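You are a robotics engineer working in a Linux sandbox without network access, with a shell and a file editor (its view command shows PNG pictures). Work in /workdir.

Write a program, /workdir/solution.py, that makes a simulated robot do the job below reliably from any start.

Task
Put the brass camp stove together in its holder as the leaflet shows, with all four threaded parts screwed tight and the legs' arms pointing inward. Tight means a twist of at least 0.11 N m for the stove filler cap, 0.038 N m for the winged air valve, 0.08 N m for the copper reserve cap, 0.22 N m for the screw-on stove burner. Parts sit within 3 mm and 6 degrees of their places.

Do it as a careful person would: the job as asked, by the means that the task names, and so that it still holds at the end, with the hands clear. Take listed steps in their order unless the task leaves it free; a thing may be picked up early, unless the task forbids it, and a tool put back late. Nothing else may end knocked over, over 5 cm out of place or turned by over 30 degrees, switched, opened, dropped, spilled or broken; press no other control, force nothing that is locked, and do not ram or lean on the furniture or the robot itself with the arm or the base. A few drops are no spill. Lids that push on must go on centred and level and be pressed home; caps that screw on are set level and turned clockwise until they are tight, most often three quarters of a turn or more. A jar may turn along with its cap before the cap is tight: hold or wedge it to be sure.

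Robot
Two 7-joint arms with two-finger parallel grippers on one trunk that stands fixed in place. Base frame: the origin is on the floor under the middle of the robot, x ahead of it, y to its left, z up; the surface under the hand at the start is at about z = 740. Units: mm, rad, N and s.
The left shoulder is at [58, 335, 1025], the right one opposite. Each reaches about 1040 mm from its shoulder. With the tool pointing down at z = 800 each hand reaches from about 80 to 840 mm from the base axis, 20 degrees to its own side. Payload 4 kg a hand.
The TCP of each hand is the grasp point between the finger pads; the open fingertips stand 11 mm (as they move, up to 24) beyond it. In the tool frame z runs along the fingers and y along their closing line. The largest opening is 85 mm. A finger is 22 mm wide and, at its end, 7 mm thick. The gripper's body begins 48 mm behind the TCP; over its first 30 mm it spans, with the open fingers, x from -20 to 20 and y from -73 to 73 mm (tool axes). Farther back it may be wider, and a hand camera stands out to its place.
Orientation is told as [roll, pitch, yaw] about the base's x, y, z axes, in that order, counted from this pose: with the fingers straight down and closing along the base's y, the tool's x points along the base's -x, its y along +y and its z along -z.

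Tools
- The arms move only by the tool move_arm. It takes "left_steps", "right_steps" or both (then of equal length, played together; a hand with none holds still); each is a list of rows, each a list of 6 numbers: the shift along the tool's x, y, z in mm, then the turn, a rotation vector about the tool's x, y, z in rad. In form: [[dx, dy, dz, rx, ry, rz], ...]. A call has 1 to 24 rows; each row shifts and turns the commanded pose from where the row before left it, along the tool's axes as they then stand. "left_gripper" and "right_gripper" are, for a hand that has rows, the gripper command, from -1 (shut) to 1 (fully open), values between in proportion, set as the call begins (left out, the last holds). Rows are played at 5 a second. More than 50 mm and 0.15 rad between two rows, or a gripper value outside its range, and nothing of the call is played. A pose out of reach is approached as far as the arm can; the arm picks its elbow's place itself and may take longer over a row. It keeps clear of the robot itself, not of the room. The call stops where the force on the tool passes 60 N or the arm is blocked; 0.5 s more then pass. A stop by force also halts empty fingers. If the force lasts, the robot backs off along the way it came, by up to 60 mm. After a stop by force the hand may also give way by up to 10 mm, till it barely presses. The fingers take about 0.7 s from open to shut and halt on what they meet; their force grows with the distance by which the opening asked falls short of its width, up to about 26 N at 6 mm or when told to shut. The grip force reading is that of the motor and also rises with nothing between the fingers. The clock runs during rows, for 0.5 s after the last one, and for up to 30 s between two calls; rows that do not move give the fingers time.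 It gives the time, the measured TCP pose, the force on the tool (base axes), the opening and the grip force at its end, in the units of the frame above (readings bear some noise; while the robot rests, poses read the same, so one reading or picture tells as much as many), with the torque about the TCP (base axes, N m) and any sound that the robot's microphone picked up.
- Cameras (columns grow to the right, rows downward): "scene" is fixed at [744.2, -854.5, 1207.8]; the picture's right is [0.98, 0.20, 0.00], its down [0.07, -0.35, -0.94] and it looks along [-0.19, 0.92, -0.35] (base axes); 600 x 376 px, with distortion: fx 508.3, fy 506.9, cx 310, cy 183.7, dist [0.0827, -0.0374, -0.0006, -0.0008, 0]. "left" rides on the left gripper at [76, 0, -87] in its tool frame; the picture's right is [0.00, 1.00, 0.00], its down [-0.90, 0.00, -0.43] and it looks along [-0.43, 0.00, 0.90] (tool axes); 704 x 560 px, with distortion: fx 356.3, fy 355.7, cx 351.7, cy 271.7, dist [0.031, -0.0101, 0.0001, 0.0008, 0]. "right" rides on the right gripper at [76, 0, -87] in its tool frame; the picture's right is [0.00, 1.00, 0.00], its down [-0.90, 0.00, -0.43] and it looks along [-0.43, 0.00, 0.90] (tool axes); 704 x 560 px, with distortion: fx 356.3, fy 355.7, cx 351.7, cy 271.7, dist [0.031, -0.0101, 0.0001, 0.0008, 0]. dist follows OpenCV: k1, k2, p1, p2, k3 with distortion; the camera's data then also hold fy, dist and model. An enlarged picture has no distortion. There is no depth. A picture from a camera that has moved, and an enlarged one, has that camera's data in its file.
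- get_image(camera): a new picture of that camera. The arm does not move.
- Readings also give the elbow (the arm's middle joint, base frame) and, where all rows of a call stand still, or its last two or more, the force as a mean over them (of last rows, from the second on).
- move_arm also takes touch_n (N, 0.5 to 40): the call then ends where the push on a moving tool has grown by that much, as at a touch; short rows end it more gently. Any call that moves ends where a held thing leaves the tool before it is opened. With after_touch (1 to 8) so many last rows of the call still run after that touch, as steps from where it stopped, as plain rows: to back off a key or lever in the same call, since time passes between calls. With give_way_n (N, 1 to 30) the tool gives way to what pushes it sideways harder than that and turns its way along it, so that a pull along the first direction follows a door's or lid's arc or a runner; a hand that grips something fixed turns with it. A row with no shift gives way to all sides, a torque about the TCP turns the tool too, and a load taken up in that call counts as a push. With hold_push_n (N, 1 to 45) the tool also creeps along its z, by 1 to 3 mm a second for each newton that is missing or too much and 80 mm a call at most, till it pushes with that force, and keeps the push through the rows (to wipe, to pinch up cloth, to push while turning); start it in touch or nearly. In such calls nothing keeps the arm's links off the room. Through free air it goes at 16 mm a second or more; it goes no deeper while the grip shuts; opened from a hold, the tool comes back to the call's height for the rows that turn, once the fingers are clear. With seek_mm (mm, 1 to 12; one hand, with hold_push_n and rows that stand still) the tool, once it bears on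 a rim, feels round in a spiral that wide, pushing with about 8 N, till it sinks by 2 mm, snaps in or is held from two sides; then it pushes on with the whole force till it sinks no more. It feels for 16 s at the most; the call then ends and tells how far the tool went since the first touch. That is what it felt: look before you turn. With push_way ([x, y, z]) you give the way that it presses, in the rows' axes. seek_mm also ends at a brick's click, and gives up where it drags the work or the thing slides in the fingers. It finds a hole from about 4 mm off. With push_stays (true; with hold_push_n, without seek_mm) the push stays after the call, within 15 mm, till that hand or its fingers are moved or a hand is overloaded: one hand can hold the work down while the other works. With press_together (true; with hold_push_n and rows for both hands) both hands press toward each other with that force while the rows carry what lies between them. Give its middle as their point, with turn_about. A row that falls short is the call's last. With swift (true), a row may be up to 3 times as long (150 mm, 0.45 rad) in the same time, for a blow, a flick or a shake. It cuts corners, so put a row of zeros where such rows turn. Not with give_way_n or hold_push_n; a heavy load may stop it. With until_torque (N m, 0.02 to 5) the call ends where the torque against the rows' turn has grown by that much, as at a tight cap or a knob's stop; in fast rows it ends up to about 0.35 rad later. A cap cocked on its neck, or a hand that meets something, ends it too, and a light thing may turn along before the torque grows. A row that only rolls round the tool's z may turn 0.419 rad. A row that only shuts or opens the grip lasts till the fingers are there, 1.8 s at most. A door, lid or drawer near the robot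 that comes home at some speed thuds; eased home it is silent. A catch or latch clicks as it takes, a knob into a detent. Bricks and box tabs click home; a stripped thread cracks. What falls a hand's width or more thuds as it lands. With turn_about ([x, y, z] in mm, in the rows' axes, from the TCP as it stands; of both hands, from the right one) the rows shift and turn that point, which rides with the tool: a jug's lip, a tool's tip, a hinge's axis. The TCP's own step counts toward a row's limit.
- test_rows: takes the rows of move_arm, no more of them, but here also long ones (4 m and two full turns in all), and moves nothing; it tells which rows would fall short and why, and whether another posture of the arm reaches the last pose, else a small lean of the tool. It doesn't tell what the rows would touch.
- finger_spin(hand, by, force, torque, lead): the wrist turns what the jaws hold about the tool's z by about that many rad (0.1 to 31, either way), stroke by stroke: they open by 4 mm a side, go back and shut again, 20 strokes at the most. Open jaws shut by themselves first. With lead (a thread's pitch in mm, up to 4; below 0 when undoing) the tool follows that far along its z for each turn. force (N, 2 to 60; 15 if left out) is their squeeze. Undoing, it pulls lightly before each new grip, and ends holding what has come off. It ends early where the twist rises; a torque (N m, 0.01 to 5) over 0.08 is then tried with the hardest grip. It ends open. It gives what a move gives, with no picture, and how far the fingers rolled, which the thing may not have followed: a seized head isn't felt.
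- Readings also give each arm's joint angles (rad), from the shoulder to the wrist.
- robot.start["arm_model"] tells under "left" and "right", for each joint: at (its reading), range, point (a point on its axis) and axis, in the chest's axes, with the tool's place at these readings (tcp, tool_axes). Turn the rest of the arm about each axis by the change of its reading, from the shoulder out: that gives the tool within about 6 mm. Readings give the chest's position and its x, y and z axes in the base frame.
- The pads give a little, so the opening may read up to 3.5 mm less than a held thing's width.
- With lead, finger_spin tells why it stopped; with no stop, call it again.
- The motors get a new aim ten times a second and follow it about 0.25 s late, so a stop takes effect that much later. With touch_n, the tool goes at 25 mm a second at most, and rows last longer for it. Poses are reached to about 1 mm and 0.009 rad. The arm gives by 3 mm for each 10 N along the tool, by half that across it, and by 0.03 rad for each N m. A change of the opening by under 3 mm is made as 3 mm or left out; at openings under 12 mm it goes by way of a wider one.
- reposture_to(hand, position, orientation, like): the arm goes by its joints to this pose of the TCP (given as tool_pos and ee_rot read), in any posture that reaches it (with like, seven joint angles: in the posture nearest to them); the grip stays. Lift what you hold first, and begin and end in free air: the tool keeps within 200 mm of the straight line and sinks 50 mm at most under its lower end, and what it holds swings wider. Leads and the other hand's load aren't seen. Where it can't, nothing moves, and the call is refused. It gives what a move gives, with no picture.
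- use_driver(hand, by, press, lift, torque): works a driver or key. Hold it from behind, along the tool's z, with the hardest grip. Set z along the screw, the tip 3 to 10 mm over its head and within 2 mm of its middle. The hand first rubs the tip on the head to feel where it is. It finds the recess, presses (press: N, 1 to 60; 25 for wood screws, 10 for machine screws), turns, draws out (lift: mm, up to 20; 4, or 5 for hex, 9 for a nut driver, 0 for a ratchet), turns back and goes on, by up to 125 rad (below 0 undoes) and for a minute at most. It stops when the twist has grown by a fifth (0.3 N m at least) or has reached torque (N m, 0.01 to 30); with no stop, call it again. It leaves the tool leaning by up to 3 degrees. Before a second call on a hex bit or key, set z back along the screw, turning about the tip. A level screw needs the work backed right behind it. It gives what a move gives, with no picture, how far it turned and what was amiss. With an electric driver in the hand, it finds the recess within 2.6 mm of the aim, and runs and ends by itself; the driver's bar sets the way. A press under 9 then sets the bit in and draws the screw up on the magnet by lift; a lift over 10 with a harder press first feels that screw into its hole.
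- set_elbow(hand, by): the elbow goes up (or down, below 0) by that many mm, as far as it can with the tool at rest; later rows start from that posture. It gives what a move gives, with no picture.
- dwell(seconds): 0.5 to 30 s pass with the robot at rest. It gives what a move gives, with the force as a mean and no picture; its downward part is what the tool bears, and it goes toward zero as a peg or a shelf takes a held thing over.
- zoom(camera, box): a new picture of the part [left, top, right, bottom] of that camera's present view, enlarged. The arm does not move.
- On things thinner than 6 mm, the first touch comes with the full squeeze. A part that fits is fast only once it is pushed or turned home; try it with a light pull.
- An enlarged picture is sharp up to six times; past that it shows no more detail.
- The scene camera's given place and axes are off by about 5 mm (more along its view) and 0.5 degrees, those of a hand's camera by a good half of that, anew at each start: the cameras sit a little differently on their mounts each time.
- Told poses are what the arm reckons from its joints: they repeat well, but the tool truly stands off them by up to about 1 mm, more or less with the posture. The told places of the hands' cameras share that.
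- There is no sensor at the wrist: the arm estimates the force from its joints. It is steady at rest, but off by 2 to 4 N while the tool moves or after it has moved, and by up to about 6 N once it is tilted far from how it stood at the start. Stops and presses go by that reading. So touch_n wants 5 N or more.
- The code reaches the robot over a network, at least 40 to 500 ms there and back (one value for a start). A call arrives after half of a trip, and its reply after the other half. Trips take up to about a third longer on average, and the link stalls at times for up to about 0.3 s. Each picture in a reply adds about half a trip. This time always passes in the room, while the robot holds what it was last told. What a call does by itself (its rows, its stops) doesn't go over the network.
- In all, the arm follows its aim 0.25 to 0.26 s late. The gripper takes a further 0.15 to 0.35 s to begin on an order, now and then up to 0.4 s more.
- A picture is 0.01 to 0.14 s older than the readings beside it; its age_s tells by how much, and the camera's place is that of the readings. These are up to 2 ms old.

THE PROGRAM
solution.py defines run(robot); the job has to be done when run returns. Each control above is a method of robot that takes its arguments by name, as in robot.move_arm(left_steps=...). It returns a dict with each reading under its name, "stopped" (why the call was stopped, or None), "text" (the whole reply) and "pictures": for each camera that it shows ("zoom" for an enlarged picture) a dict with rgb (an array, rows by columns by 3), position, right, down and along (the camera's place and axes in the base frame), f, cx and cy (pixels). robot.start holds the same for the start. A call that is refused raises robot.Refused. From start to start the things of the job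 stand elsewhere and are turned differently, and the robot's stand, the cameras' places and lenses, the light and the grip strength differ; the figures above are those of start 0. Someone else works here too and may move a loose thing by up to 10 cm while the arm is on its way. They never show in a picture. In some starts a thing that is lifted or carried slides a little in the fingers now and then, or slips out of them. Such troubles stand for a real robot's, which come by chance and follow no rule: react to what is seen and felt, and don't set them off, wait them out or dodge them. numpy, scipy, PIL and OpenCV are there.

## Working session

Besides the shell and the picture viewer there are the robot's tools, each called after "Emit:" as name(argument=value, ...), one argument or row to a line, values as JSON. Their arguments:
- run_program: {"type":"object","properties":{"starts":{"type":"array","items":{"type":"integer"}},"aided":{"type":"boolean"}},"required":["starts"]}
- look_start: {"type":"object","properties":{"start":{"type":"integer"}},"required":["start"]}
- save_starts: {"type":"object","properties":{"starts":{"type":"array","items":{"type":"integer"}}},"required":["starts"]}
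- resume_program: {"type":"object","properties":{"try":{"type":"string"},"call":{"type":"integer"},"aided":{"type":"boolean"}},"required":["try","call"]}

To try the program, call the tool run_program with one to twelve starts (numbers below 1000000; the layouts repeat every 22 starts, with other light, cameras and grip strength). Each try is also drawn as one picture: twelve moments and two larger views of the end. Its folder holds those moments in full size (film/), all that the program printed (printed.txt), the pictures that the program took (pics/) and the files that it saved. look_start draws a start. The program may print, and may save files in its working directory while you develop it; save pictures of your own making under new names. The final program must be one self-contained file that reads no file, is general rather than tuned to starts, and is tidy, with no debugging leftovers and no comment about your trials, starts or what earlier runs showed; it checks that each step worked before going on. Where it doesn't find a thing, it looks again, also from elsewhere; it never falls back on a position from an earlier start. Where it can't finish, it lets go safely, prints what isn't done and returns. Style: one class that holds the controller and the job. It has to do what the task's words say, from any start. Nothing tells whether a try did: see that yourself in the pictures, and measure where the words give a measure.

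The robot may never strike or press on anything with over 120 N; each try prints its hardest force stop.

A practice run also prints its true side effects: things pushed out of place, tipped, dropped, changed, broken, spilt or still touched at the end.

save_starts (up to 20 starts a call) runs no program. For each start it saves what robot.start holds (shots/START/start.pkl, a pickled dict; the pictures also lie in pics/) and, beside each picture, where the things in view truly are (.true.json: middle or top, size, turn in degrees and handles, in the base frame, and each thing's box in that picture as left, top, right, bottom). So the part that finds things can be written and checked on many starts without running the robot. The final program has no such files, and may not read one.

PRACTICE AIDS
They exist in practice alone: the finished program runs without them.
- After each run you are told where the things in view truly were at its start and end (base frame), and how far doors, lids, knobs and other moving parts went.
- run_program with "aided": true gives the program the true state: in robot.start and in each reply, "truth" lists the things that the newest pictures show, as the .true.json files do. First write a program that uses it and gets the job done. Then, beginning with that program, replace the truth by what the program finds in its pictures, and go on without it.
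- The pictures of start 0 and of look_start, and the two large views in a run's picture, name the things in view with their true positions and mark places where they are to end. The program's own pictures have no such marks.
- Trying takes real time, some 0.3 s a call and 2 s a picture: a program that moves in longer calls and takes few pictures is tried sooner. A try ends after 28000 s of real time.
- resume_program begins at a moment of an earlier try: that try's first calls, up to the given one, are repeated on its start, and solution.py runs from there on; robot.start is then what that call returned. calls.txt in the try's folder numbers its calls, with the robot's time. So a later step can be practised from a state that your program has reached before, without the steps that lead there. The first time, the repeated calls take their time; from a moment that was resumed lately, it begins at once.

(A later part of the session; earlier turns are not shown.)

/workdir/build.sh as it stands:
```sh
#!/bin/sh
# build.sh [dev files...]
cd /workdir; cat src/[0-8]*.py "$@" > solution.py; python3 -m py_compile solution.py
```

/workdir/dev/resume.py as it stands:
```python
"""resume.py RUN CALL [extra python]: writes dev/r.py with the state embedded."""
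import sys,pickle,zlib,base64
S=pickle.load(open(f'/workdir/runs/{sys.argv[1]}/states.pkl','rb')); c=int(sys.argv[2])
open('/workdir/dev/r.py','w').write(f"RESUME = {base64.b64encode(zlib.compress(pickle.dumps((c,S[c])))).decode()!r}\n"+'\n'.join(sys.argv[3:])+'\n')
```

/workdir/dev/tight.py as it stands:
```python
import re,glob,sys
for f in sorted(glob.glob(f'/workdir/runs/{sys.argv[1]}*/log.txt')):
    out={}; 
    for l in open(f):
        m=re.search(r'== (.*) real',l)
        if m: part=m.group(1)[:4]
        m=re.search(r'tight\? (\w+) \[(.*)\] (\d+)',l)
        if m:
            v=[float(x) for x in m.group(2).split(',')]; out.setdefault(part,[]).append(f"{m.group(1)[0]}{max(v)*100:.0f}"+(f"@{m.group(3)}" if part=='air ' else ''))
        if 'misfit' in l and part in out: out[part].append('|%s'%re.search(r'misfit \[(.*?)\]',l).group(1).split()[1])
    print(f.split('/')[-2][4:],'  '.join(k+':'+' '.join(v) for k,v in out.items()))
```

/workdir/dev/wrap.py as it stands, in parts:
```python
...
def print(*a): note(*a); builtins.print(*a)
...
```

```bash
cd /workdir; cat src/30_arm.py src/35_grasp.py
```

```text
# ---------------------------------------------------------------- the arms and hands

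SIDES = {"left": 1, "right": -1}
CAMERAS = (*SIDES, "scene")
UPPER_ARM, FOREARM, WRIST_TO_TCP = 420.8, 314.3, 309.5
POINTING_DOWN = frame(axes=np.diag([-1.0, 1, -1]))
CAMERA = frame((76, 0, -87), np.array([[0, -.9026, -.4305], [1, 0, 0], [0, -.4305, .9026]]))
FULL_OPENING = 85.3
ELBOW_SWING = .3
PAD_LENGTH = 37.5


def shoulder(hand):
    return np.array([60, 330 * SIDES[hand], 1024.7])


def attitude(yaw, pitch=0.0, at=(0, 0, 0)):
    return frame(at) @ turned(Z, yaw) @ turned(Y, pitch) @ POINTING_DOWN


def fingertip(opening):
    """How far the fingertips stand beyond the TCP; the fingers swing on links."""
    return -32.6 + np.sqrt(57.15 ** 2 - (opening / 2 - 5.1) ** 2)


def zyz(axes):
    return (np.arctan2(axes[..., 1, 2], axes[..., 0, 2]), np.arccos(np.clip(axes[..., 2, 2], -1, 1)),
            np.arctan2(axes[..., 2, 1], -axes[..., 2, 0]))


def posture(hand, poses, swing=ELBOW_SWING):
    """The arm for a stack of tool poses, with its elbow up and swung outward."""
    side, root = SIDES[hand], shoulder(hand)
    wrist = poses[:, :3, 3] - WRIST_TO_TCP * poses[:, :3, 2]
    span = np.linalg.norm(wrist - root, axis=1, keepdims=True)
    out = unit(wrist - root)
    up = unit(Z - out * out[:, 2:])
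    up = up * np.cos(swing) + np.cross(up, out) * side * np.sin(swing)
    bend = np.clip((UPPER_ARM ** 2 + span ** 2 - FOREARM ** 2) / (2 * UPPER_ARM * span), -1, 1)
    upper = bend * out + np.sqrt(1 - bend ** 2) * up
    elbow = root + UPPER_ARM * upper
    lower, hinge = unit(wrist - elbow), np.cross(up, out)
    forearm = np.stack([np.cross(hinge, lower), hinge, lower], -1)
    a1, a2, a3 = zyz(np.stack([np.cross(hinge, upper), hinge, upper], -1))
    a4 = np.arccos(np.clip((upper * lower).sum(1), -1, 1))
    a5, a6, a7 = zyz(forearm.transpose(0, 2, 1) @ poses[:, :3, :3] * [-1, -1, 1])
    span = span[:, 0]
    forward = (upper * unit(out * [1, 1, 0])).sum(1)
    slack = np.min([(731 - span) / 100, (span - 270) / 100, 2.9 - abs(a5), a6 - .2, 1.97 - a6, 2.92 - abs(a7),
                    4 * (forward - .12), (wrist[:, 0] - 150) / 100, (wrist[:, 1] * side + 220) / 100], axis=0)
    return Record(joints=np.c_[-side * a1, a2, side * a3, a4, side * a5, a6, side * a7], slack=slack, wrist=wrist,
                  span_room=(731 - span) / 100, elbow=elbow, forearm=forearm, wrist_angles=np.c_[a5, a6, a7])


def sweep(hand, start, goal, by_joints):
    """Tool poses from start to goal; by_joints, the wrist turns the way its joints' ranges allow."""
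    ends = posture(hand, np.array([start, goal]))
    turn = np.linalg.norm(np.diff(ends.wrist_angles, axis=0)) if by_joints else turn_size(start, goal)
    poses = between(start, goal, int(max(gap_between(start, goal) / 12, turn / .068)) + 1)
    if by_joints:
        wrists = np.zeros_like(poses)
        wrists[:, :3, 3] = np.linspace(*ends.wrist, len(poses))
        bends = Rotation.from_euler("ZYZ", np.linspace(*ends.wrist_angles, len(poses))).as_matrix()
        poses[:, :3, :3] = posture(hand, wrists).forearm @ bends * [-1, -1, 1]
    return poses


def hand_solids(opening):
    """What of the hand can hide things from a camera, in the tool frame."""
    half, tip = opening / 2, fingertip(opening)
    solids = [box((-16, 16), (-40, 40), (-100, -51)), tube(45, -330, -100)]
    for side in (1, -1):
        links = [(half + 1, tip - 37), (6, -81), (62, -90), (half + 33, tip - 46), (half + 14, tip - 37)]
        solids += [box((-11.4, 11.4), (side * (half + .3), side * (half + 7.5)), (tip - PAD_LENGTH, tip + .6)),
                   box((-8, 8), (side * (half + 6), side * (half + 14)), (tip - PAD_LENGTH, tip - 5)),
                   prism(links, -20, 20, pose=frame(axes=np.c_[side * Y, Z, side * X]))]
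    return solids


def hand_balls(opening):
    """Rows of centre and radius that fill the hand and wrist, in the tool frame."""
    half, tip = opening / 2, fingertip(opening)

    def grid(xs, ys, zs, radius):
        return [(x, y, z, radius) for x in xs for y in ys for z in zs]

    balls = grid([0], [0], range(-135, -330, -30), 50) + grid([0], (-20, 0, 20), (-75, -100), 25)
    balls += grid((55, 82), [0], [-102], 25) + grid([-42], (-10, 10), (-92, -110), 22)
    balls += grid([60], (-34, -12, 12, 34), [-153], 27)
    for side in (1, -1):
        balls += grid(np.linspace(-11, 11, 5), side * (half + np.array([0, 7])), tip - np.array([0, 4, 9, 15]), 0)
        balls += grid((-7.5, 0, 7.5), [side * (half + 3.5)], tip - np.arange(19, 38, 5), 3.5)
        balls += grid((-4, 4), [side * (half + 9.5)], tip - np.arange(10, 38, 6), 4)
        for a, b in (((half + 9, tip - 45), (13, -81)), ((half + 25, tip - 50), (60, -82))):
            balls += [(x, side * y, z, 10) for x in (-11, 0, 11) for y, z in np.linspace(a, b, 5)]
    return np.array(balls)


def clearance(hand, poses, balls, solids, limit=25.0):
    """For each tool pose, the least room between the arm with its balls and the table or the solids."""
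    arm = posture(hand, poses)
    forearm = arm.wrist[:, None] + np.linspace(.12, 1, 8)[:, None] * (arm.elbow - arm.wrist)[:, None]
    centres = np.concatenate([balls[:, :3] @ poses[:, :3, :3].transpose(0, 2, 1) + poses[:, None, :3, 3], forearm], 1)
    radii = np.r_[balls[:, 3], np.linspace(60, 95, 8)]
    room = np.minimum((centres[..., 2] - radii).min(1, initial=1e4) - TABLE, limit)
    groups = np.arange(0, len(radii), 12)
    low = np.minimum.reduceat(centres - radii[:, None], groups, 1)
    high = np.maximum.reduceat(centres + radii[:, None], groups, 1)
    for s in solids:
        middle = apply(s.pose, Z * sum(s.z) / 2)
        extent = np.abs(s.pose[:3, 2]) * (s.z[1] - s.z[0]) / 2 + s.radius * np.linalg.norm(s.pose[:3, :2], axis=1)
        apart = np.maximum(low - (middle + extent), middle - extent - high).max(2)
        pose, group = np.nonzero(apart < room[:, None])
        if len(pose):
            ball = np.minimum(groups[group, None] + np.arange(12), len(radii) - 1)
            np.minimum.at(room, pose, (distance([s], centres[pose[:, None], ball]) - radii[ball]).min(1))
    return room


def load_balls(kind, in_hand):
    points = kind.shape.points[::max(1, len(kind.shape.points) // 120)]
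    return np.c_[apply(in_hand, points), np.zeros(len(points))]


def parking(hand):
    return attitude(60 * SIDES[hand], 0, (420, 500 * SIDES[hand], 1060))


def raised(hand, poses, lift):
    """The poses lifted by so much and moved toward or away from the shoulder as far as the arm's reach demands."""
    out = poses[..., :3, 3] - WRIST_TO_TCP * poses[..., :3, 2] - shoulder(hand)
    level, height = np.linalg.norm(out[..., :2], axis=-1), out[..., 2] + lift
    nearest = 72 + np.sqrt(np.maximum(FOREARM ** 2 - (405 - height) ** 2, 0))
    farthest = np.sqrt(np.maximum(725 ** 2 - height ** 2, 0))
    poses = poses.copy()
    poses[..., :3, 3] += Z * lift + unit(out * [1, 1, 0]) * (np.clip(level, nearest, farthest) - level)[..., None]
    return poses


def stride(a, b):
    """About how far the hand's parts move between poses."""
    return np.maximum(gap_between(a, b), 175 * turn_size(a, b))


def lifted_way(hand, line, balls, solids, margin, strain, loaded):
    """The best way along a line of tool poses that rises above it where there is more room, or None.

    It keeps the margin to the solids and uses up so much strain of the arm's reserve in reach.
    A load is carried low and slowly, so that it comes to no harm if it slips.
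    """
    lifts = np.arange(0, max(1100 - line[:, 2, 3].min(), 30), 12)
    poses = np.concatenate([raised(hand, line, lift) for lift in lifts])
    index = np.arange(len(poses)).reshape(len(lifts), -1)
    here, there = index[0, [0, -1]]
    poses[[here, there]] = line[[0, -1]]
    arm, room = posture(hand, poses), clearance(hand, poses, balls, solids, 60)
    needed = np.minimum(*(room[end] - .5 + margin / 90 * stride(poses, poses[end]) for end in (here, there)))
    good = (room > np.minimum(needed, margin)) & (arm.slack + strain > min(0, arm.slack[[here, there]].min() - .05))
    toll = 1 + ((22 if loaded else 35) / np.maximum(room, 3)) ** 3 + loaded * (poses[:, 2, 3] - TABLE) / 100
    a, b = np.hstack([(one.ravel(), other.ravel()) for one, other in (
        (index[:, :-1], index[:, 1:]), (index[:-1], index[1:]),
        (index[:-1, :-1], index[1:, 1:]), (index[1:, :-1], index[:-1, 1:]))])
    joined = good[a] & good[b] & (abs(arm.wrist_angles[a] - arm.wrist_angles[b]).max(1) < .25)
    a, b = a[joined], b[joined]
    graph = sparse.csr_matrix(((stride(poses[a], poses[b]) + .1) * (toll[a] + toll[b]), (a, b)), (len(poses),) * 2)
    onward = csgraph.dijkstra(graph, False, there, return_predecessors=True)[1]
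    way = [poses[here]]
    while here != there:
        if onward[here] < 0:
            return None
        ahead = poses[onward[here]]
        if gap_between(way[-1], ahead) > np.clip(.8 * room[here], 17.5, 25 if loaded else 48) \
                or turn_size(way[-1], ahead) > .145:
            way.append(poses[here])
        here = onward[here]
    return [*way[1:], poses[there]]


def route(hand, start, goal, balls, solids, loaded):
    """Poses from start to goal that keep the arm in reach and clear of the solids, or None."""
    if clearance(hand, goal[None], balls, solids)[0] < 0:
        return None
    back = frame((0, 0, -70))
    middle = (start + goal)[:3, 3] / 2
    detours = [[], [start @ back, goal @ back]]
    detours += [[start @ back, attitude(yaw, 0, at), goal @ back]
                for at in (middle, (520, 80 * SIDES[hand], middle[2])) for yaw in (0, 90, 270, 180)]
    for care, detour, by_joints in itertools.product(((14, 0), (6, .06), (3, .15)), detours, (False, True)):
        stops = [start, *detour, goal]
        line = np.concatenate([sweep(hand, a, b, by_joints) for a, b in zip(stops, stops[1:])])
        if abs(np.diff(posture(hand, line).wrist_angles, axis=0)).max() < 1:
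            way = lifted_way(hand, line, balls, solids, *care, loaded)
            if way:
                return way
    return None


def effort(hand, poses, start):
    """About how many seconds it takes to get to each pose."""
    winding = abs(posture(hand, poses).wrist_angles - posture(hand, start[None]).wrist_angles).max(1)
    return np.max([gap_between(start, poses) / 150, turn_size(start, poses) / .5, winding / .5], axis=0)


def standpoints(hand, point, backs, balls, solids, lowest):
    """Free tool poses that point at the point from these distances."""
    leans = [np.eye(4)] + [turned(Z, at) @ turned(Y, tilt) @ turned(Z, -at)
                           for tilt in (20, 40) for at in range(0, 360, 45)]
    poses = np.array([frame(point) @ lean @ attitude(yaw) @ frame((0, 0, -back))
                      for lean in leans for yaw in range(0, 360, 30) for back in backs])
    poses = poses[(posture(hand, poses).slack > .15) & (poses[:, 2, 3] > lowest)]
    return poses[clearance(hand, poses, balls, solids) > 20]


def pick_standpoints(hand, poses, start, points, solids, count, twist=0.0, axis=Z):
    """Some poses near each other that show the points from different sides, none of them square to the axis.

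    With twist, the poses are also differently turned.
    """
    if not len(poses):
        return []
    eyes = (poses @ CAMERA)[:, :3, 3]
    sights = unit(eyes - points.mean(0))
    rays = np.repeat(eyes, len(points), 0)
    covered = hidden(solids, np.tile(points, (len(eyes), 1)), rays).reshape(len(eyes), -1).mean(1)
    cost = 30 * covered + 25 * np.maximum(.72 - sights[:, 2], 0) + np.linalg.norm(eyes - points.mean(0), axis=1) / 60
    cost += 25 * np.maximum(.5 - abs(sights @ axis), 0)
    sights = np.c_[sights, twist * poses[:, :3, 0]]
    apart, chosen = np.full(len(poses), .85 + twist), []
    for _ in range(count):
        best = np.argmin(cost + effort(hand, poses, chosen[-1] if chosen else start) - 16 * apart)
        chosen.append(poses[best])
        apart = np.minimum(apart, np.linalg.norm(sights - sights[best], axis=1))
    return chosen


# ---------------------------------------------------------------- choosing grasps

BACK = frame((0, 0, -45))


def grips(kind, hold):
    """Tool poses in a part's frame that put the pads on this hold, with their tilts and how poorly they hold.

    Those that point the same way form a family, for which the best of them stands as leader.
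    """
    tip, tools, rows, leaders = fingertip(hold.width), [], [], []
    offsets = lattice(spread(12, 1.5 if hold.cover < 5 else 3), [0], np.arange(-8.0, 32) - tip)
    line = np.outer(np.arange(*hold.band, .5) + .25 - np.mean(hold.band), Z)
    fingers = lattice(spread(11, 2.2), np.array([-1, 1]) * (hold.width / 2 + 1.5), np.arange(tip, -44, -2.5))
    room = np.vstack([fingers, lattice(spread(18, 3), spread(30, 5), [-44])])
    for tilt in hold.tilts:
        lean = turned(Y, tilt) @ POINTING_DOWN
        x, _, z = (line @ lean[:3, :3] - offsets[:, None]).T
        inside = np.min([11 - abs(x), tip - z, z - tip + PAD_LENGTH], axis=0)
        cover, firm = (np.clip(inside / margin, 0, 1).sum(0) / 2 for margin in (1.5, 4))
        good = np.flatnonzero(cover >= hold.cover)
        good = good[distance(kind.shape.solids, apply(hold.frames[0] @ lean, room + offsets[good, None])).min(1) > .9]
        poor = 6 * hold.cover / firm[good] + abs(offsets[good, 0]) / 5 + (offsets[good, 2] + tip + 8) / 12
        for at in hold.frames if len(good) else []:
            tools += [at @ lean @ frame(offset) for offset in offsets[good]]
            rows += [(abs(tilt), hold.cost + cost, len(leaders)) for cost in poor]
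            leaders.append(tools[poor.argmin() - len(good)])
    tilts, costs, family = np.transpose(rows)
    return Record(tools=np.array(tools), tilts=tilts, costs=costs, family=family.astype(int), leaders=np.array(leaders))


def open_balls(width, gap):
    """The room that the fingers need to close on this width, from a gap at each side."""
    balls = hand_balls(width + 2 * gap)
    balls[:, 2] += fingertip(width) - fingertip(width + 2 * gap)
    balls[balls[:, 3] >= 10, 3] += 3
    return balls


def approach_slack(hand, tools, rise):
    """How well the arm reaches each tool pose, from behind and from above."""
    return np.min([posture(hand, poses).slack for poses in (tools, tools @ BACK, shifted(tools, Z * rise))], axis=0)


def arm_costs(arm, site, tools, solids):
    """For each grip on each pose of a site: the cost of the hand's lean and of the arm's reach and room."""
    up = site.poses[:, 2] @ tools
    lean = np.degrees(np.arccos(np.clip(-up[..., 2], -1, 1)))
    table = np.where((lean < site.lean) & (abs(up[..., 1]) < .6), (lean / 28) ** 3 + 30 * abs(up[..., 1]), np.inf)
    row, column = np.nonzero(np.isfinite(table))
    poses, balls = site.poses[column] @ tools[row], hand_balls(30)
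    slack = approach_slack(arm.hand, poses, site.rise)
    room = clearance(arm.hand, poses, balls[balls[:, 3] > 20], solids, 20)
    costs = .4 / (np.maximum(slack, 0) + .05) + (20 - room) / 4 + effort(arm.hand, poses, arm.start) / 3
    for failed in arm.failures:
        costs += 30 * np.exp(-(stride(poses, failed) / 60) ** 2)
    table[row, column] += np.where((slack > -.08) & (room > -8), costs, np.inf)
    return table + site.costs


def best_poses(hand, site, tools, table, budget, width, gap, solids):
    """For each grip: the cost and index of the site's best pose within the budget at which the fingers have room."""
    up = site.poses[:, 2] @ tools
    lowest = up[..., 3] + up[..., 2] * fingertip(width) - 11 * abs(up[..., 0]) - width / 2 * abs(up[..., 1])
    table = np.where(lowest > ground(solids, site.poses[:, :3, 3])[:, 2] + .7, table, np.inf)
    row, column = np.nonzero(table < np.minimum(budget - 2.8, np.sort(table)[:, :96][:, -1] + .01)[:, None])
    poses = site.poses[column] @ tools[row]
    index, balls = np.flatnonzero(approach_slack(hand, poses, site.rise) > .02), open_balls(width, gap)
    for moved, least in ((poses, .7), (poses @ BACK, 5), (shifted(poses, Z * site.rise), 2), (shifted(poses, Z * 4), 1.2)):
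        room = clearance(hand, moved[index], balls, solids, 5)
        index, room = index[room >= least], room[room >= least]
    exact = np.full(table.shape, np.inf)
    exact[row[index], column[index]] = table[row[index], column[index]] + 14 / room
    return exact.min(1), exact.argmin(1)


def choose_grasp(arm, kind, pose, goal, solids, limit):
    """The best way for an arm to take a part to one of the goal's poses, if one costs less than the limit."""
    best = None
    if len(kind.rolls) > 6:
        pose = pose @ turned(Z, heading(-pose[2]))
    pick = Record(poses=np.array([pose @ turned(Z, roll) for roll in kind.rolls]), costs=arm.extra, rise=30, lean=65)
    for hold in goal.holds:
        each = hold.grips = hold.grips or grips(kind, hold)
        take, leave = (arm_costs(arm, site, each.leaders, solids) for site in (pick, goal))
        for gap, penalty in ((6, 0), (3, 4)):
            costs = each.costs + penalty + goal.per_tilt * each.tilts
            least = leave.min(1)[each.family] + 2.8
            bound = costs + take.min(1)[each.family] + 2.8 + least
            order = np.argsort(bound)
            for rows in np.split(order, np.cumsum(np.minimum(2 * np.arange(1, len(order)), 64))):
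                if not len(rows) or bound[rows[0]] >= limit:
                    break
                tools, family = each.tools[rows], each.family[rows]
                first, picks = best_poses(arm.hand, pick, tools, take[family], limit - costs[rows] - least[rows],
                                          hold.width, gap, solids)
                if first.min() == np.inf:
                    continue
                second, places = best_poses(arm.hand, goal, tools, leave[family], limit - costs[rows] - first,
                                            hold.width, gap, solids)
                total = costs[rows] + first + second
                if total.min() < limit:
                    limit, at = total.min(), total.argmin()
                    best = Record(cost=limit, hand=arm.hand, width=hold.width, gap=gap, goal=goal,
                                  tool=pick.poses[picks[at]] @ tools[at], place=goal.poses[places[at]],
                                  end=goal.poses[places[at]] @ tools[at])
    return best


def plan_move(arms, kind, pose, goals, solids):
    """The best move of a part to one of the goals, each of which is listed with the most that it may cost."""
    best = None
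    for (goal, most), arm in itertools.product(goals, arms):
        best = choose_grasp(arm, kind, pose, goal, solids, min(most, best.cost) if best else most) or best
    return best


def seat_goal(kind, seat):
    """The poses in which a part may be let go on its seat."""
    lifts = [kind.thread.run] if kind.thread else np.unique(np.linspace(0, kind.drop, 4))
    rolls = ANY_ROLL if kind.thread else kind.rolls
    return Record(poses=np.array([seat @ frame((0, 0, lift)) @ turned(Z, roll) for lift in lifts for roll in rolls]),
                  costs=np.repeat(lifts, len(rolls)) / 2, rise=kind.mouth - kind.seats[0][2, 3] + 10 - lifts[0],
                  holds=kind.holds, lean=35 if kind.topples else 95, per_tilt=1.5, final=True)


def resting(kind, tilt, roll):
    """The pose of a part that is so tilted toward x and rolled, with its lowest point on the plane z = 0."""
    turn = turned(Y, tilt) @ turned(Z, roll) @ frame(-kind.shape.middle)
    return shifted(turn, -Z * apply(turn, kind.shape.points)[:, 2].min())


def aside_goal(arms, kind, spots, solids, detour):
    """The poses in which a part may be let go on the way; each costs what is then left to do.

    That is upright, or so little tilted and lifted that it still ends upright, or else as it can lie.
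    """
    ways = [(kind.topples * share, drop, 0, detour * (1 + 2.5 * share ** 2 + drop / 12))
            for share in (0, .25, .5, .75) for drop in (0, 4) if kind.topples]
    ways += [(tilt, 0, min(tilt, 180 - tilt / 2) / 2, detour + (70 if tilt < 120 else 130))
             for tilt, _ in kind.rests if tilt > 45 or not kind.topples]
    bases = np.array([frame(spot) @ turned(Z, way) for spot in spots for way in range(0, 360, 20)])
    roll, poses, costs = max(roll for _, roll in kind.rests), [], []
    for tilt, drop, next_lean, cost in ways:
        tools = np.array([frame(Z * 20) @ turned(Y, next_lean) @ attitude(yaw) for yaw in (0, 180)])
        site = Record(poses=bases, costs=-(next_lean / 28) ** 3, rise=30, lean=90)
        onward = np.min([arm_costs(arm, site, tools, solids) for arm in arms], axis=(0, 1))
        for side in (roll, roll + 180) if tilt else [roll]:
            poses += list(bases @ frame(Z * drop) @ resting(kind, tilt, side))
            costs += list(cost + np.minimum(onward, 50) + np.arange(len(bases)) // 18 / 2)
    return Record(poses=np.array(poses), costs=np.array(costs), rise=25, holds=kind.holds + kind.spare, lean=75,
                  per_tilt=0.0, final=False)


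def free_spots(kind, body, marks, solids, count=6):
    """Flat places among the marks on the table that have room round them and are well in reach."""
    spots = ground(solids, body[:3, 3] + lattice(spread(360, 12), spread(360, 12)))
    spots = spots[(beyond(marks, spots) < -12) & (distance(solids, spots + Z * 10) > 8)]
    rim = circle(15)
    edge = ground(solids, (spots[:, None] + (kind.size + 3) * rim).reshape(-1, 3))[:, 2].reshape(len(spots), -1)
    spots = spots[(edge == spots[:, 2:]).all(1)]
    room = np.array([(distance(solids, spots[:, None] + (kind.size + out) * rim + Z * (10 + out / 3)) > 7).mean(1)
                     for out in (-kind.size / 2, 4, 16, 30, 50, 80, 120)])
    above = shifted(attitude(0), Z * 70) + np.array([frame(spot) - np.eye(4) for spot in spots]).reshape(-1, 4, 4)
    reach = np.max([np.minimum(posture(hand, above).slack, .6) for hand in SIDES], axis=0)
    scores = 2 * room.sum(0) + 6 * reach - np.linalg.norm(spots - body[:3, 3], axis=1) / 200
    return spots[peaks(scores * (room[:2].min(0) == 1) * (reach > .1), spots, 55, count)]


def twisting_centre(hand, kind, pose, run, solids):
    """The lowest place of the upright tool on a screwed part at which it can turn all round down the run."""
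    hold = kind.holds[0]
    for depth in np.arange(hold.band[0], hold.band[1] - hold.cover):
        centre = pose[:3, 3] + Z * (depth + fingertip(hold.width))
        tools = np.array([attitude(yaw, 0, centre - Z * run) for yaw in ANY_ROLL])
        if clearance(hand, tools, open_balls(hold.width, 5), solids).min() > 2:
            return centre
    raise RuntimeError(f"no room to turn the {kind.name}")


def grounded(kind, pose, solids):
    """The pose of a part, set exactly on the top that it seems to rest on."""
    above = heights(kind, pose, solids)
    above = above[above > -4].min(initial=9)
    return shifted(pose, -Z * above * (abs(above) < 2.5))
```

```bash
cd /workdir; export OMP_NUM_THREADS=1 OPENBLAS_NUM_THREADS=1; grep -n "==" runs/025_start35/log.txt | sed -n 8,32p; python dev/resume.py 025_start35 290 'UNTIL=5' && ./build.sh dev/wrap.py dev/r.py && echo built; python dev/tight.py 025
```

```text
29: 102   260 == reserve cap real 793
32: 108   271 == filler cap real 805
34: 114   281 == filler cap real 812
39: 124   299 == filler cap real 826
52: 172   392 == filler cap real 939
69: 256   554 == filler cap real 1150
72: 263   562 == reserve cap real 1160
81: 290   604 == reserve cap real 1213
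99: 389   816 == reserve cap real 1498
115: 451   938 == reserve cap real 1650
118: 458   946 == air valve real 1658
127: 486  1013 == air valve real 1729
137: 515  1067 == air valve real 1779
152: 618  1223 == air valve real 1971
155: 625  1230 == spirit cup real 1977
164: 656  1281 == spirit cup real 2023
167: 663  1288 == burner real 2031
175: 685  1344 == burner real 2093
184: 711  1383 == burner real 2133
195: 801  1587 == burner real 2380
198: 808  1594 == inner flame cap real 2387
207: 836  1642 == inner flame cap real 2435
210: 843  1650 == outer flame cap real 2443
219: 868  1700 == outer flame cap real 2492
222: 875  1708 == windshield real 2499
built
start11 fill:T46 T32 |0.5  rese:T34 T39 |0.8  air :F16@20 F8@20 T45@11 |-0.3  burn:T70 T56 |0.1
start15 fill:T24 T51 |-0.4  rese:T40 T39 |0.4  air :T40@11 |-0.8  burn:T65 T73 |-0.4
start16 fill:T22 T23 |0.2  rese:T36 T28 |-0.1  air :T51@10 |-0.3  burn:T66 T86 |-0.4
start17 fill:T36 T21 |0.3  rese:T23 T25 |0.3  air :T47@26 |0.6  burn:T48 T53 |0.
start18 fill:F19 T20 F19 F15 T25 |-0.2  rese:T25 F11 T20 |0.9  air :T42@15 |-0.7  burn:F24 T52 T42 |-0.3
start19 fill:T32 T42 |-0.5  rese:T29 T37 |0.6  air :F-11@20 T36@10 |0.5  burn:T85 T66 |-0.2
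start25 fill:T26 F19 T25 |-0.1  rese:F16 F10 F11 |0.6 F9 T21 |0.6  air :T45@24 |-0.4  burn:T38 T36 |-0.3
start26 fill:T33 T35 |-0.3  rese:T35 T20 |0.3  air :T64@12 |-0.8  burn:T93 T75 |-0.5
start28 fill:T22 T35 |0.1  rese:T26 T30 |0.5  air :F6@20 T36@10 |-0.2  burn:T58 T56 |-0.3
start35 fill:F6 F14 F13 T20 T20 |-0.6  rese:F5 F5 F8 F13 F13 |0.6 F6 F10 F6 F-1 |0.6  air :F-11@20 T37@18 |-0.8  burn:T35 F25 T36 |-0.1
start36 fill:T53 T34 |-0.2  rese:T45 T43 |0.4  air :F19@20 T44@12 |-0.2  burn:T69 T68 |-0.3
start7 fill:T40 T55 |-0.4  rese:F9 T35 F15 T28 |-0.3  air :F0@20 T44@7 |-0.5  burn:T78 T70 |-0.5
```

Emit:
resume_program(
  try="025_start35",
  call=290,
)

```text
start 35: the program ran to its end; ended at 1384 s after 397 calls; force stops 0; side effects: none; picture: runs/026_start35/film.png
truly, at the start (base frame, mm): spirit cup middle [381.0, 134.0, 758.0], turned -177.0 degrees; inner flame cap middle [569.0, -248.0, 749.0], turned 11.0 degrees; black outer flame cap middle [568.0, -81.0, 758.0], turned -36.0 degrees; stove windshield middle [357.0, -50.0, 781.0], turned 24.0 degrees; stove leg middle [295.0, 109.0, 820.0], turned -132.0 degrees; stove leg middle [332.0, 75.0, 820.0], turned -132.0 degrees; stove leg middle [369.0, 42.0, 820.0], turned -132.0 degrees; iron pot ring middle [458.0, 215.0, 768.0], turned -42.0 degrees; stove filler cap middle [424.0, -91.0, 751.0], turned 103.0 degrees; winged air valve middle [509.0, -210.0, 746.0], turned -75.0 degrees; copper reserve cap middle [498.0, -144.0, 749.0], turned -118.0 degrees; screw-on stove burner middle [839.0, -105.0, 758.0], turned -177.0 degrees; stove frame board middle [398.0, 148.0, 756.0], turned -42.0 degrees; brass stove body middle [575.0, 57.0, 796.0], turned -45.0 degrees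; stove burner board middle [678.0, -97.0, 751.0], turned -44.0 degrees; stove leaflet middle [752.0, 262.0, 873.0], turned -50.0 degrees
truly, at the end (base frame, mm): spirit cup middle [565.0, 58.0, 833.0], turned -88.0 degrees; inner flame cap middle [569.0, -248.0, 749.0], turned 11.0 degrees; black outer flame cap middle [568.0, -81.0, 758.0], turned -36.0 degrees; stove windshield middle [357.0, -50.0, 781.0], turned 24.0 degrees; stove leg middle [295.0, 109.0, 820.0], turned -132.0 degrees; stove leg middle [332.0, 75.0, 820.0], turned -132.0 degrees; stove leg middle [369.0, 42.0, 820.0], turned -132.0 degrees; iron pot ring middle [458.0, 215.0, 768.0], turned -42.0 degrees; stove filler cap middle [533.0, 26.0, 828.0], turned 101.0 degrees; winged air valve middle [533.0, 26.0, 842.0], turned -151.0 degrees; copper reserve cap middle [554.0, 101.0, 824.0], turned -110.0 degrees; screw-on stove burner middle [565.0, 57.0, 857.0], turned -148.0 degrees; light switch rocker middle [802.0, 660.0, 1193.0], turned to 7.0 degrees (shut -7.0, open 7.0); door lever middle [609.0, 907.0, 1021.0], turned to -0.0 degrees (shut 0.0, open 40.0)
truly, parts that move: light switch rocker turns from -7 (shut) to 7 (open) degrees: 7 at the start, 7 to 7 on the way, 7 at the end; door lever turns from 0 (shut) to 40 (open) degrees: -0 at the start, -0 to -0 on the way, -0 at the end
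Stopped: UNTIL.
Not done: inner flame cap, outer flame cap, windshield, leg, leg, leg, pot ring.
calls 687 real 1398 sim 1383.5
```

```bash
cd /workdir; cut -c1-200 runs/026_start35/log.txt
```

```text
 290   604 == reserve cap real 505
 297   612  body [-0.1  0.4 -0. ] 0.0 0.61 724
 297   612  found r [553.3 101.  819.3] tilt 0.5 misfit [0.1 4.1 0.5 0. ] [2, 0.73, 0.79, 0.83]
 306   628  reach: part moved [ 0.1 -0.3  0.2] err [0.2 0.3 0.1]
 349   737    until=0.24 [553.8 100.4 841.7] F [3.3 1.  1.5] Mz 0.06 gap 22.9 
 354   747    until=0.24 [552.7 100.9 840.9] F [-0.3 -0.5 -2.1] Mz -0.27 gap 22.9 r3 the torque grew by the a
 359   753  borne -0.01 idle -0.18 open -0.02 [0.09, -0.03, 0.05, -0.03] 4
 363   760    until=0.24 [553.1 100.9 841.3] F [-1.7  0.5  2.7] Mz -0.24 gap 22.9 r3 the torque grew by the a
 368   766  borne 0.33 idle -0.22 open -0.19 [-0.01, 0.04, 0.1, 0.14] 4
 369   768  tight? True
 369   768 == reserve cap real 694
 376   776  body [ 0.6  0.1 -0. ] 0.1 0.61 713
 376   776  found r [554.8 100.8 815.9] tilt 0.2 misfit [0.9 0.6 0.2 0. ] [2, 0.74, 0.81, 0.68]
 376   776 == air valve real 706
 382   787  found r [ 518.  -207.2  750.5] tilt 113.8 moved 1 [2, 0.7, 0.76, 0.76]
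 382   787  plan r [ 483.4 -102.   746.4] 23 cost 88 w 25 gap 6 lean 29/63 tip [-0.  -1.2  6.4] 14s
 388   814  reach: part moved [0.1 0.6 0.3] err [ 0.  -0.   0.2]
 389   817    touch=5 [ 501.4 -210.9  766. ] F [-1.5 -2.  -0.3] Mz 0.01 gap 36.8 r8 the force on the tool ch
 392   822  picked 24.9
 395   827  held [-0.4  0.1  0.3] [ 0.  -0.2 -0. ] 0.72 138
 398   834    touch=5 [ 491.9 -116.2  761.4] F [-2.1 -2.5  1.1] Mz -0.32 gap 24.9 
 398   834  let go at [  55.  -170.3   -4.8]
 400   837 == air valve real 770
 406   845  found r [ 483.5 -102.4  741. ] tilt 1.1 moved 3 [2, 0.58, 0.65, 0.76]
 406   845  plan r seat 0 cost 13 w 25 gap 6 lean 1/0 tip [ 0.  -0.   8.5] 0s
 414   857  reach: part moved [ 0.  -0.2  0.2] err [0.1 0.2 0.3]
 416   860  picked 24.9
 420   864  held [-0.8 -0.1  0.8] [ 0.  -0.9 -0.4] 0.57 247
 420   864  body [ 0.4  0.1 -0. ] 0.0 0.61 784
 423   870    touch=5 [534.3  25.4 867.6] F [-1.3 -1.4  3.5] Mz -0.02 gap 24.9 
 423   870  let go at [  0.6 -45.1  84.6]
 425   873 == air valve real 803
 432   880  body [ 0.   0.1 -0. ] -0.0 0.61 682
 432   880  found r [534.1  25.8 833.4] tilt 0.5 misfit [0.1 2.2 0.5 0. ] [2, 0.55, 0.61, 0.94]
 441   895  reach: part moved [ 0.3 -0.5  0.2] err [ 0.3  0.  -0.2]
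 459   929    until=0.24 [534.5  25.6 866.5] F [-2.3 -1.6 -1. ] Mz -0.06 gap 24.9 
 460   931    until=0.24 [534.1  25.6 866.2] F [-1.1 -2.1  0.9] Mz -0.16 gap 24.9 
 465   941    until=0.24 [535.2  25.8 865.9] F [-0.1 -0.6 -0.8] Mz -0.23 gap 24.9 
 466   943    until=0.24 [534.9  26.  866.4] F [-2.   0.6 -1.1] Mz -0.15 gap 24.9 
 467   945    until=0.24 [534.8  25.4 866.2] F [-1.7 -0.2 -0.9] Mz -0.31 gap 24.9 
 472   955    until=0.24 [534.   25.7 865.7] F [-1.2 -1.2  0.1] Mz -0.15 gap 24.9 
 473   957    until=0.24 [534.1  25.4 865.5] F [-0.8 -0.5 -0.2] Mz -0.16 gap 24.9 
 478   967    until=0.24 [534.2  25.7 865.9] F [-0.1 -0.5 -1.6] Mz -0.19 gap 24.9 
 479   969    until=0.24 [534.4  25.6 866.7] F [-1.2 -0.6 -1.2] Mz -0.17 gap 24.9 
 480   972    until=0.24 [534.6  26.3 867.6] F [-2.4  0.8  1.1] Mz -0.24 gap 4.1 
 504  1002  borne 0.51 idle -0.07 open -0.24 [0.0, -0.26, -0.25, -0.05, 0.13, 0.27] 19
 506  1005  tight? True
 506  1005 == air valve real 951
 513  1012  body [-0.4 -0.1 -0. ] -0.2 0.62 656
 513  1012  found r [532.9  26.1 830.7] tilt 4.7 misfit [ 0.7 -0.5  4.7  0. ] [2, 0.51, 0.57, 0.94]
 513  1012 == spirit cup real 958
 519  1022  found r [380.  134.2 752.7] tilt 0.5 moved 1 [2, 0.72, 0.78, 0.88]
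 519  1022  plan r seat 0 cost 17 w 48 gap 6 lean 0/0 tip [-6.   0.   1.2] 1s
 528  1039  reach: part moved [-0.   0.1  0.7] err [-0.6  1.   0.2]
 530  1043  picked 46.7
 534  1055  held [-0.8  0.   0.9] [ 0.6  0.3 -0. ] 0.58 532
 534  1055  body [-0.2  0.1 -0. ] -0.1 0.60 737
 539  1063    touch=5 [567.   63.2 864.2] F [-0.6 -1.2  0.8] Mz -0.08 gap 46.7 r5 the force on the tool ch
 540  1070    hold_=8 seek_=3 [564.6  60.9 851.1] F [0.8 2.5 0.6] Mz -0.22 gap 46.7 r3 it sank and bears again, since the first touch: [-1.9, -3.2, 0.6]
 542  1073    touch=5 [566.1  62.9 850. ] F [-2.  -0.3  3.3] Mz -0.23 gap 46.7 
 542  1073  let go at [ 0.3 -0.6 77.4]
 544  1076 == spirit cup real 1038
 551  1084  body [-0.4 -0.5 -0. ] 0.3 0.67 707
 551  1084  found r [564.9  57.4 826.8] tilt 0.8 misfit [ 0.3 -0.5  0.8  0. ] [2, 0.63, 0.69, 0.93]
 551  1084 == burner real 1046
 557  1096  found r [ 832.7 -129.1  749.9] tilt 72.5 moved 0 [2, 0.7, 0.77, 0.83]
 557  1096  plan r [469.1 -64.1 740.4] 2 cost 69 w 38 gap 6 lean 28/68 tip [-4.7 -0.  37. ] 10s
 563  1119  reach: part moved [ 0.  -0.5  0.5] err [-0.1 -0.   0.1]
 565  1123  picked 37.7
 568  1130  held [ 0.   0.1 -0.1] [-0.   0.1  0. ] 0.74 276
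 571  1136    touch=5 [471.5 -78.5 786.2] F [-2.6  0.  -1.6] Mz -0.31 gap 37.7 r10 the force on the tool ch
 571  1136  let go at [  18.3 -153.    -8.3]
 573  1140 == burner real 1109
 579  1147  found r [469.4 -63.6 740.3] tilt 0.3 moved 1 [2, 0.66, 0.72, 0.83]
 579  1147  plan r seat 0 cost 16 w 38 gap 6 lean 0/0 tip [-0.   0.  28.7] 0s
 587  1159  reach: part moved [-0.1 -0.4 -0.1] err [ 0.4  0.2 -0.1]
 589  1163  picked 38.0
 593  1169  held [-0.2 -0.1  0.2] [ 0.2  0.2 -0.1] 0.73 517
 593  1169  body [-0.1 -0.1 -0. ] 0.1 0.67 646
 598  1177    touch=5 [565.1  56.8 888.5] F [-1.4 -2.4  2.9] Mz 0.03 gap 38.0 
 598  1177  let go at [ 0.7  0.1 87.7]
 600  1180 == burner real 1150
 607  1188  body [ 0.1 -0.  -0. ] 0.0 0.65 726
 607  1188  found r [565.1  57.  837.2] tilt 0.3 misfit [0.2 7.2 0.3 0. ] [2, 0.66, 0.72, 0.93]
 616  1204  reach: part moved [-0.4 -0.3  0.3] err [0.5 0.3 0.5]
 673  1359    until=0.24 [565.3  57.2 885.3] F [ 0.2 -3.7 -0.1] Mz -0.5 gap 37.7 r7 the torque grew by the a
 678  1366  borne 0.27 idle -0.16 open -0.21 [0.19, 0.22, 0.07, 0.06] 4
 679  1368  tight? True
 679  1368 == burner real 1386
 686  1378  body [-0.1  0.6 -0. ] -0.1 0.69 698
 686  1378  found r [564.7  58.1 829.8] tilt 0.2 misfit [ 0.4 -0.2  0.2  0. ] [2, 0.65, 0.71, 0.92]
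Stopped: UNTIL.
 686  1378  RECOVER 48.4 0.1
Not done: inner flame cap, outer flame cap, windshield, leg, leg, leg, pot ring.
calls 687 real 1398 sim 1383.5
```

```bash
cd /workdir; sed -n 360,372p runs/026_start35/calls.txt | cut -c1-200; cp solution.py /tmp/solution_dev.py; cat > solution.py <<'EOF'
import numpy as np
def run(robot):
    def series(tag):
        print(tag, 'dwell .5', [robot.dwell(seconds=.5)['right_moment'][2] for _ in range(8)])
        print(tag, 'dwell 3', [robot.dwell(seconds=3)['right_moment'][2] for _ in range(6)])
        print(tag, 'rows 6', [robot.move_arm(right_steps=np.zeros((6,6)).tolist())['right_moment'][2] for _ in range(6)])
    print(robot.start['right_finger_gap'], robot.start['right_moment'])
    series('loaded')
    for i in range(4):
        print('turn', [robot.move_arm(right_steps=[[0,0,0,0,0,.035]]*2+[[0]*6]*4)['right_moment'][2] for _ in range(3)])
    series('loaded')
    r = robot.move_arm(right_steps=[[0]*6], right_gripper=-.2); print(r['right_finger_gap'])
    series('open')
    print(r['text'])
EOF
```

```text
360 755.5 s move_arm
361 756.6 s move_arm
362 758.1 s move_arm
363 759.5 s move_arm
364 760.7 s move_arm
365 762.0 s move_arm
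366 763.3 s move_arm
367 764.6 s move_arm
368 765.9 s move_arm
369 767.5 s move_arm
370 769.0 s move_arm
371 770.4 s dwell
372 770.7 s zoom
```

Emit:
resume_program(
  try="026_start35",
  call=367,
)

```text
start 35: the program ran to its end; ended at 932 s after 73 calls; force stops 0; side effects: none; picture: runs/027_start35/film.png
truly, at the start (base frame, mm): spirit cup middle [381.0, 134.0, 758.0], turned -177.0 degrees; inner flame cap middle [569.0, -248.0, 749.0], turned 11.0 degrees; black outer flame cap middle [568.0, -81.0, 758.0], turned -36.0 degrees; stove windshield middle [357.0, -50.0, 781.0], turned 24.0 degrees; stove leg middle [295.0, 109.0, 820.0], turned -132.0 degrees; stove leg middle [332.0, 75.0, 820.0], turned -132.0 degrees; stove leg middle [369.0, 42.0, 820.0], turned -132.0 degrees; iron pot ring middle [458.0, 215.0, 768.0], turned -42.0 degrees; stove filler cap middle [424.0, -91.0, 751.0], turned 103.0 degrees; winged air valve middle [509.0, -210.0, 746.0], turned -75.0 degrees; copper reserve cap middle [498.0, -144.0, 749.0], turned -118.0 degrees; screw-on stove burner middle [839.0, -105.0, 758.0], turned -177.0 degrees; stove frame board middle [398.0, 148.0, 756.0], turned -42.0 degrees; brass stove body middle [575.0, 57.0, 796.0], turned -45.0 degrees; stove burner board middle [678.0, -97.0, 751.0], turned -44.0 degrees; stove leaflet middle [752.0, 262.0, 873.0], turned -50.0 degrees
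truly, at the end (base frame, mm): spirit cup middle [381.0, 134.0, 758.0], turned -177.0 degrees; inner flame cap middle [569.0, -248.0, 749.0], turned 11.0 degrees; black outer flame cap middle [568.0, -81.0, 758.0], turned -36.0 degrees; stove windshield middle [357.0, -50.0, 781.0], turned 24.0 degrees; stove leg middle [295.0, 109.0, 820.0], turned -132.0 degrees; stove leg middle [332.0, 75.0, 820.0], turned -132.0 degrees; stove leg middle [369.0, 42.0, 820.0], turned -132.0 degrees; iron pot ring middle [458.0, 215.0, 768.0], turned -42.0 degrees; stove filler cap middle [534.0, 25.0, 828.0], turned 101.0 degrees; winged air valve middle [509.0, -210.0, 746.0], turned -75.0 degrees; copper reserve cap middle [555.0, 100.0, 824.0], turned -110.0 degrees; screw-on stove burner middle [839.0, -105.0, 758.0], turned -177.0 degrees; brass stove body middle [575.0, 57.0, 796.0], turned -45.0 degrees; stove frame board middle [398.0, 148.0, 756.0], turned -42.0 degrees; stove leaflet middle [752.0, 262.0, 873.0], turned -50.0 degrees; stove burner board middle [678.0, -97.0, 751.0], turned -44.0 degrees
22.9 [0.12, -0.08, 0.14]
loaded dwell .5 [0.09, 0.05, 0.06, 0.05, 0.05, 0.05, 0.05, 0.06]
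loaded dwell 3 [0.05, 0.05, 0.05, 0.05, 0.07, 0.02]
loaded rows 6 [0.01, 0.02, 0.02, 0.02, 0.01, 0.03]
turn [0.13, 0.0, -0.13]
turn [-0.14, -0.11, 0.03]
turn [0.06, 0.02, -0.06]
turn [0.06, -0.09, -0.12]
loaded dwell .5 [-0.14, -0.15, -0.15, -0.15, -0.16, -0.16, -0.15, -0.17]
loaded dwell 3 [-0.18, -0.18, -0.19, -0.19, -0.19, -0.2]
loaded rows 6 [-0.21, -0.2, -0.2, -0.2, -0.2, -0.2]
33.9
open dwell .5 [-0.2, -0.22, -0.22, -0.21, -0.22, -0.22, -0.21, -0.21]
open dwell 3 [-0.21, -0.22, -0.22, -0.21, -0.21, -0.21]
open rows 6 [-0.21, -0.21, -0.21, -0.21, -0.21, -0.2]
t: 884.4
left_tool_pos: [421.0, 500.1, 1060.9]
left_ee_rot: [-0.004, 0.002, 1.042]
left_wrist_force: [0.0, -1.1, 0.7]
left_mean force: [-0.04, -1.1, 0.74]
left_moment: [0.28, -0.08, -0.03]
left_finger_gap: 85.3
left_grasp_force: 0.0
left_joint angles: [-0.6, 0.229, -0.195, 1.555, 0.04, 1.363, 2.501]
left_elbow: [133.8, 388.0, 1434.9]
right_tool_pos: [554.3, 101.0, 840.5]
right_ee_rot: [-0.004, 0.0, -1.077]
right_wrist_force: [-1.1, -2.8, 0.3]
right_mean force: [-1.22, -2.8, 0.46]
right_moment: [0.5, 0.0, -0.2]
right_finger_gap: 33.9
right_grasp_force: 0.0
right_joint angles: [0.494, 1.101, -0.667, 0.85, 0.6, 1.342, 1.073]
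right_elbow: [391.9, -159.1, 1218.1]
right joints allow a turn about the tool's z of: [4.538, -2.094]
chest position: [-0.1, -0.1, 1024.8]
chest axes: [[1.0, 0.0, 0.0], [0.0, 1.0, 0.0], [0.0, 0.0, 1.0]]
```

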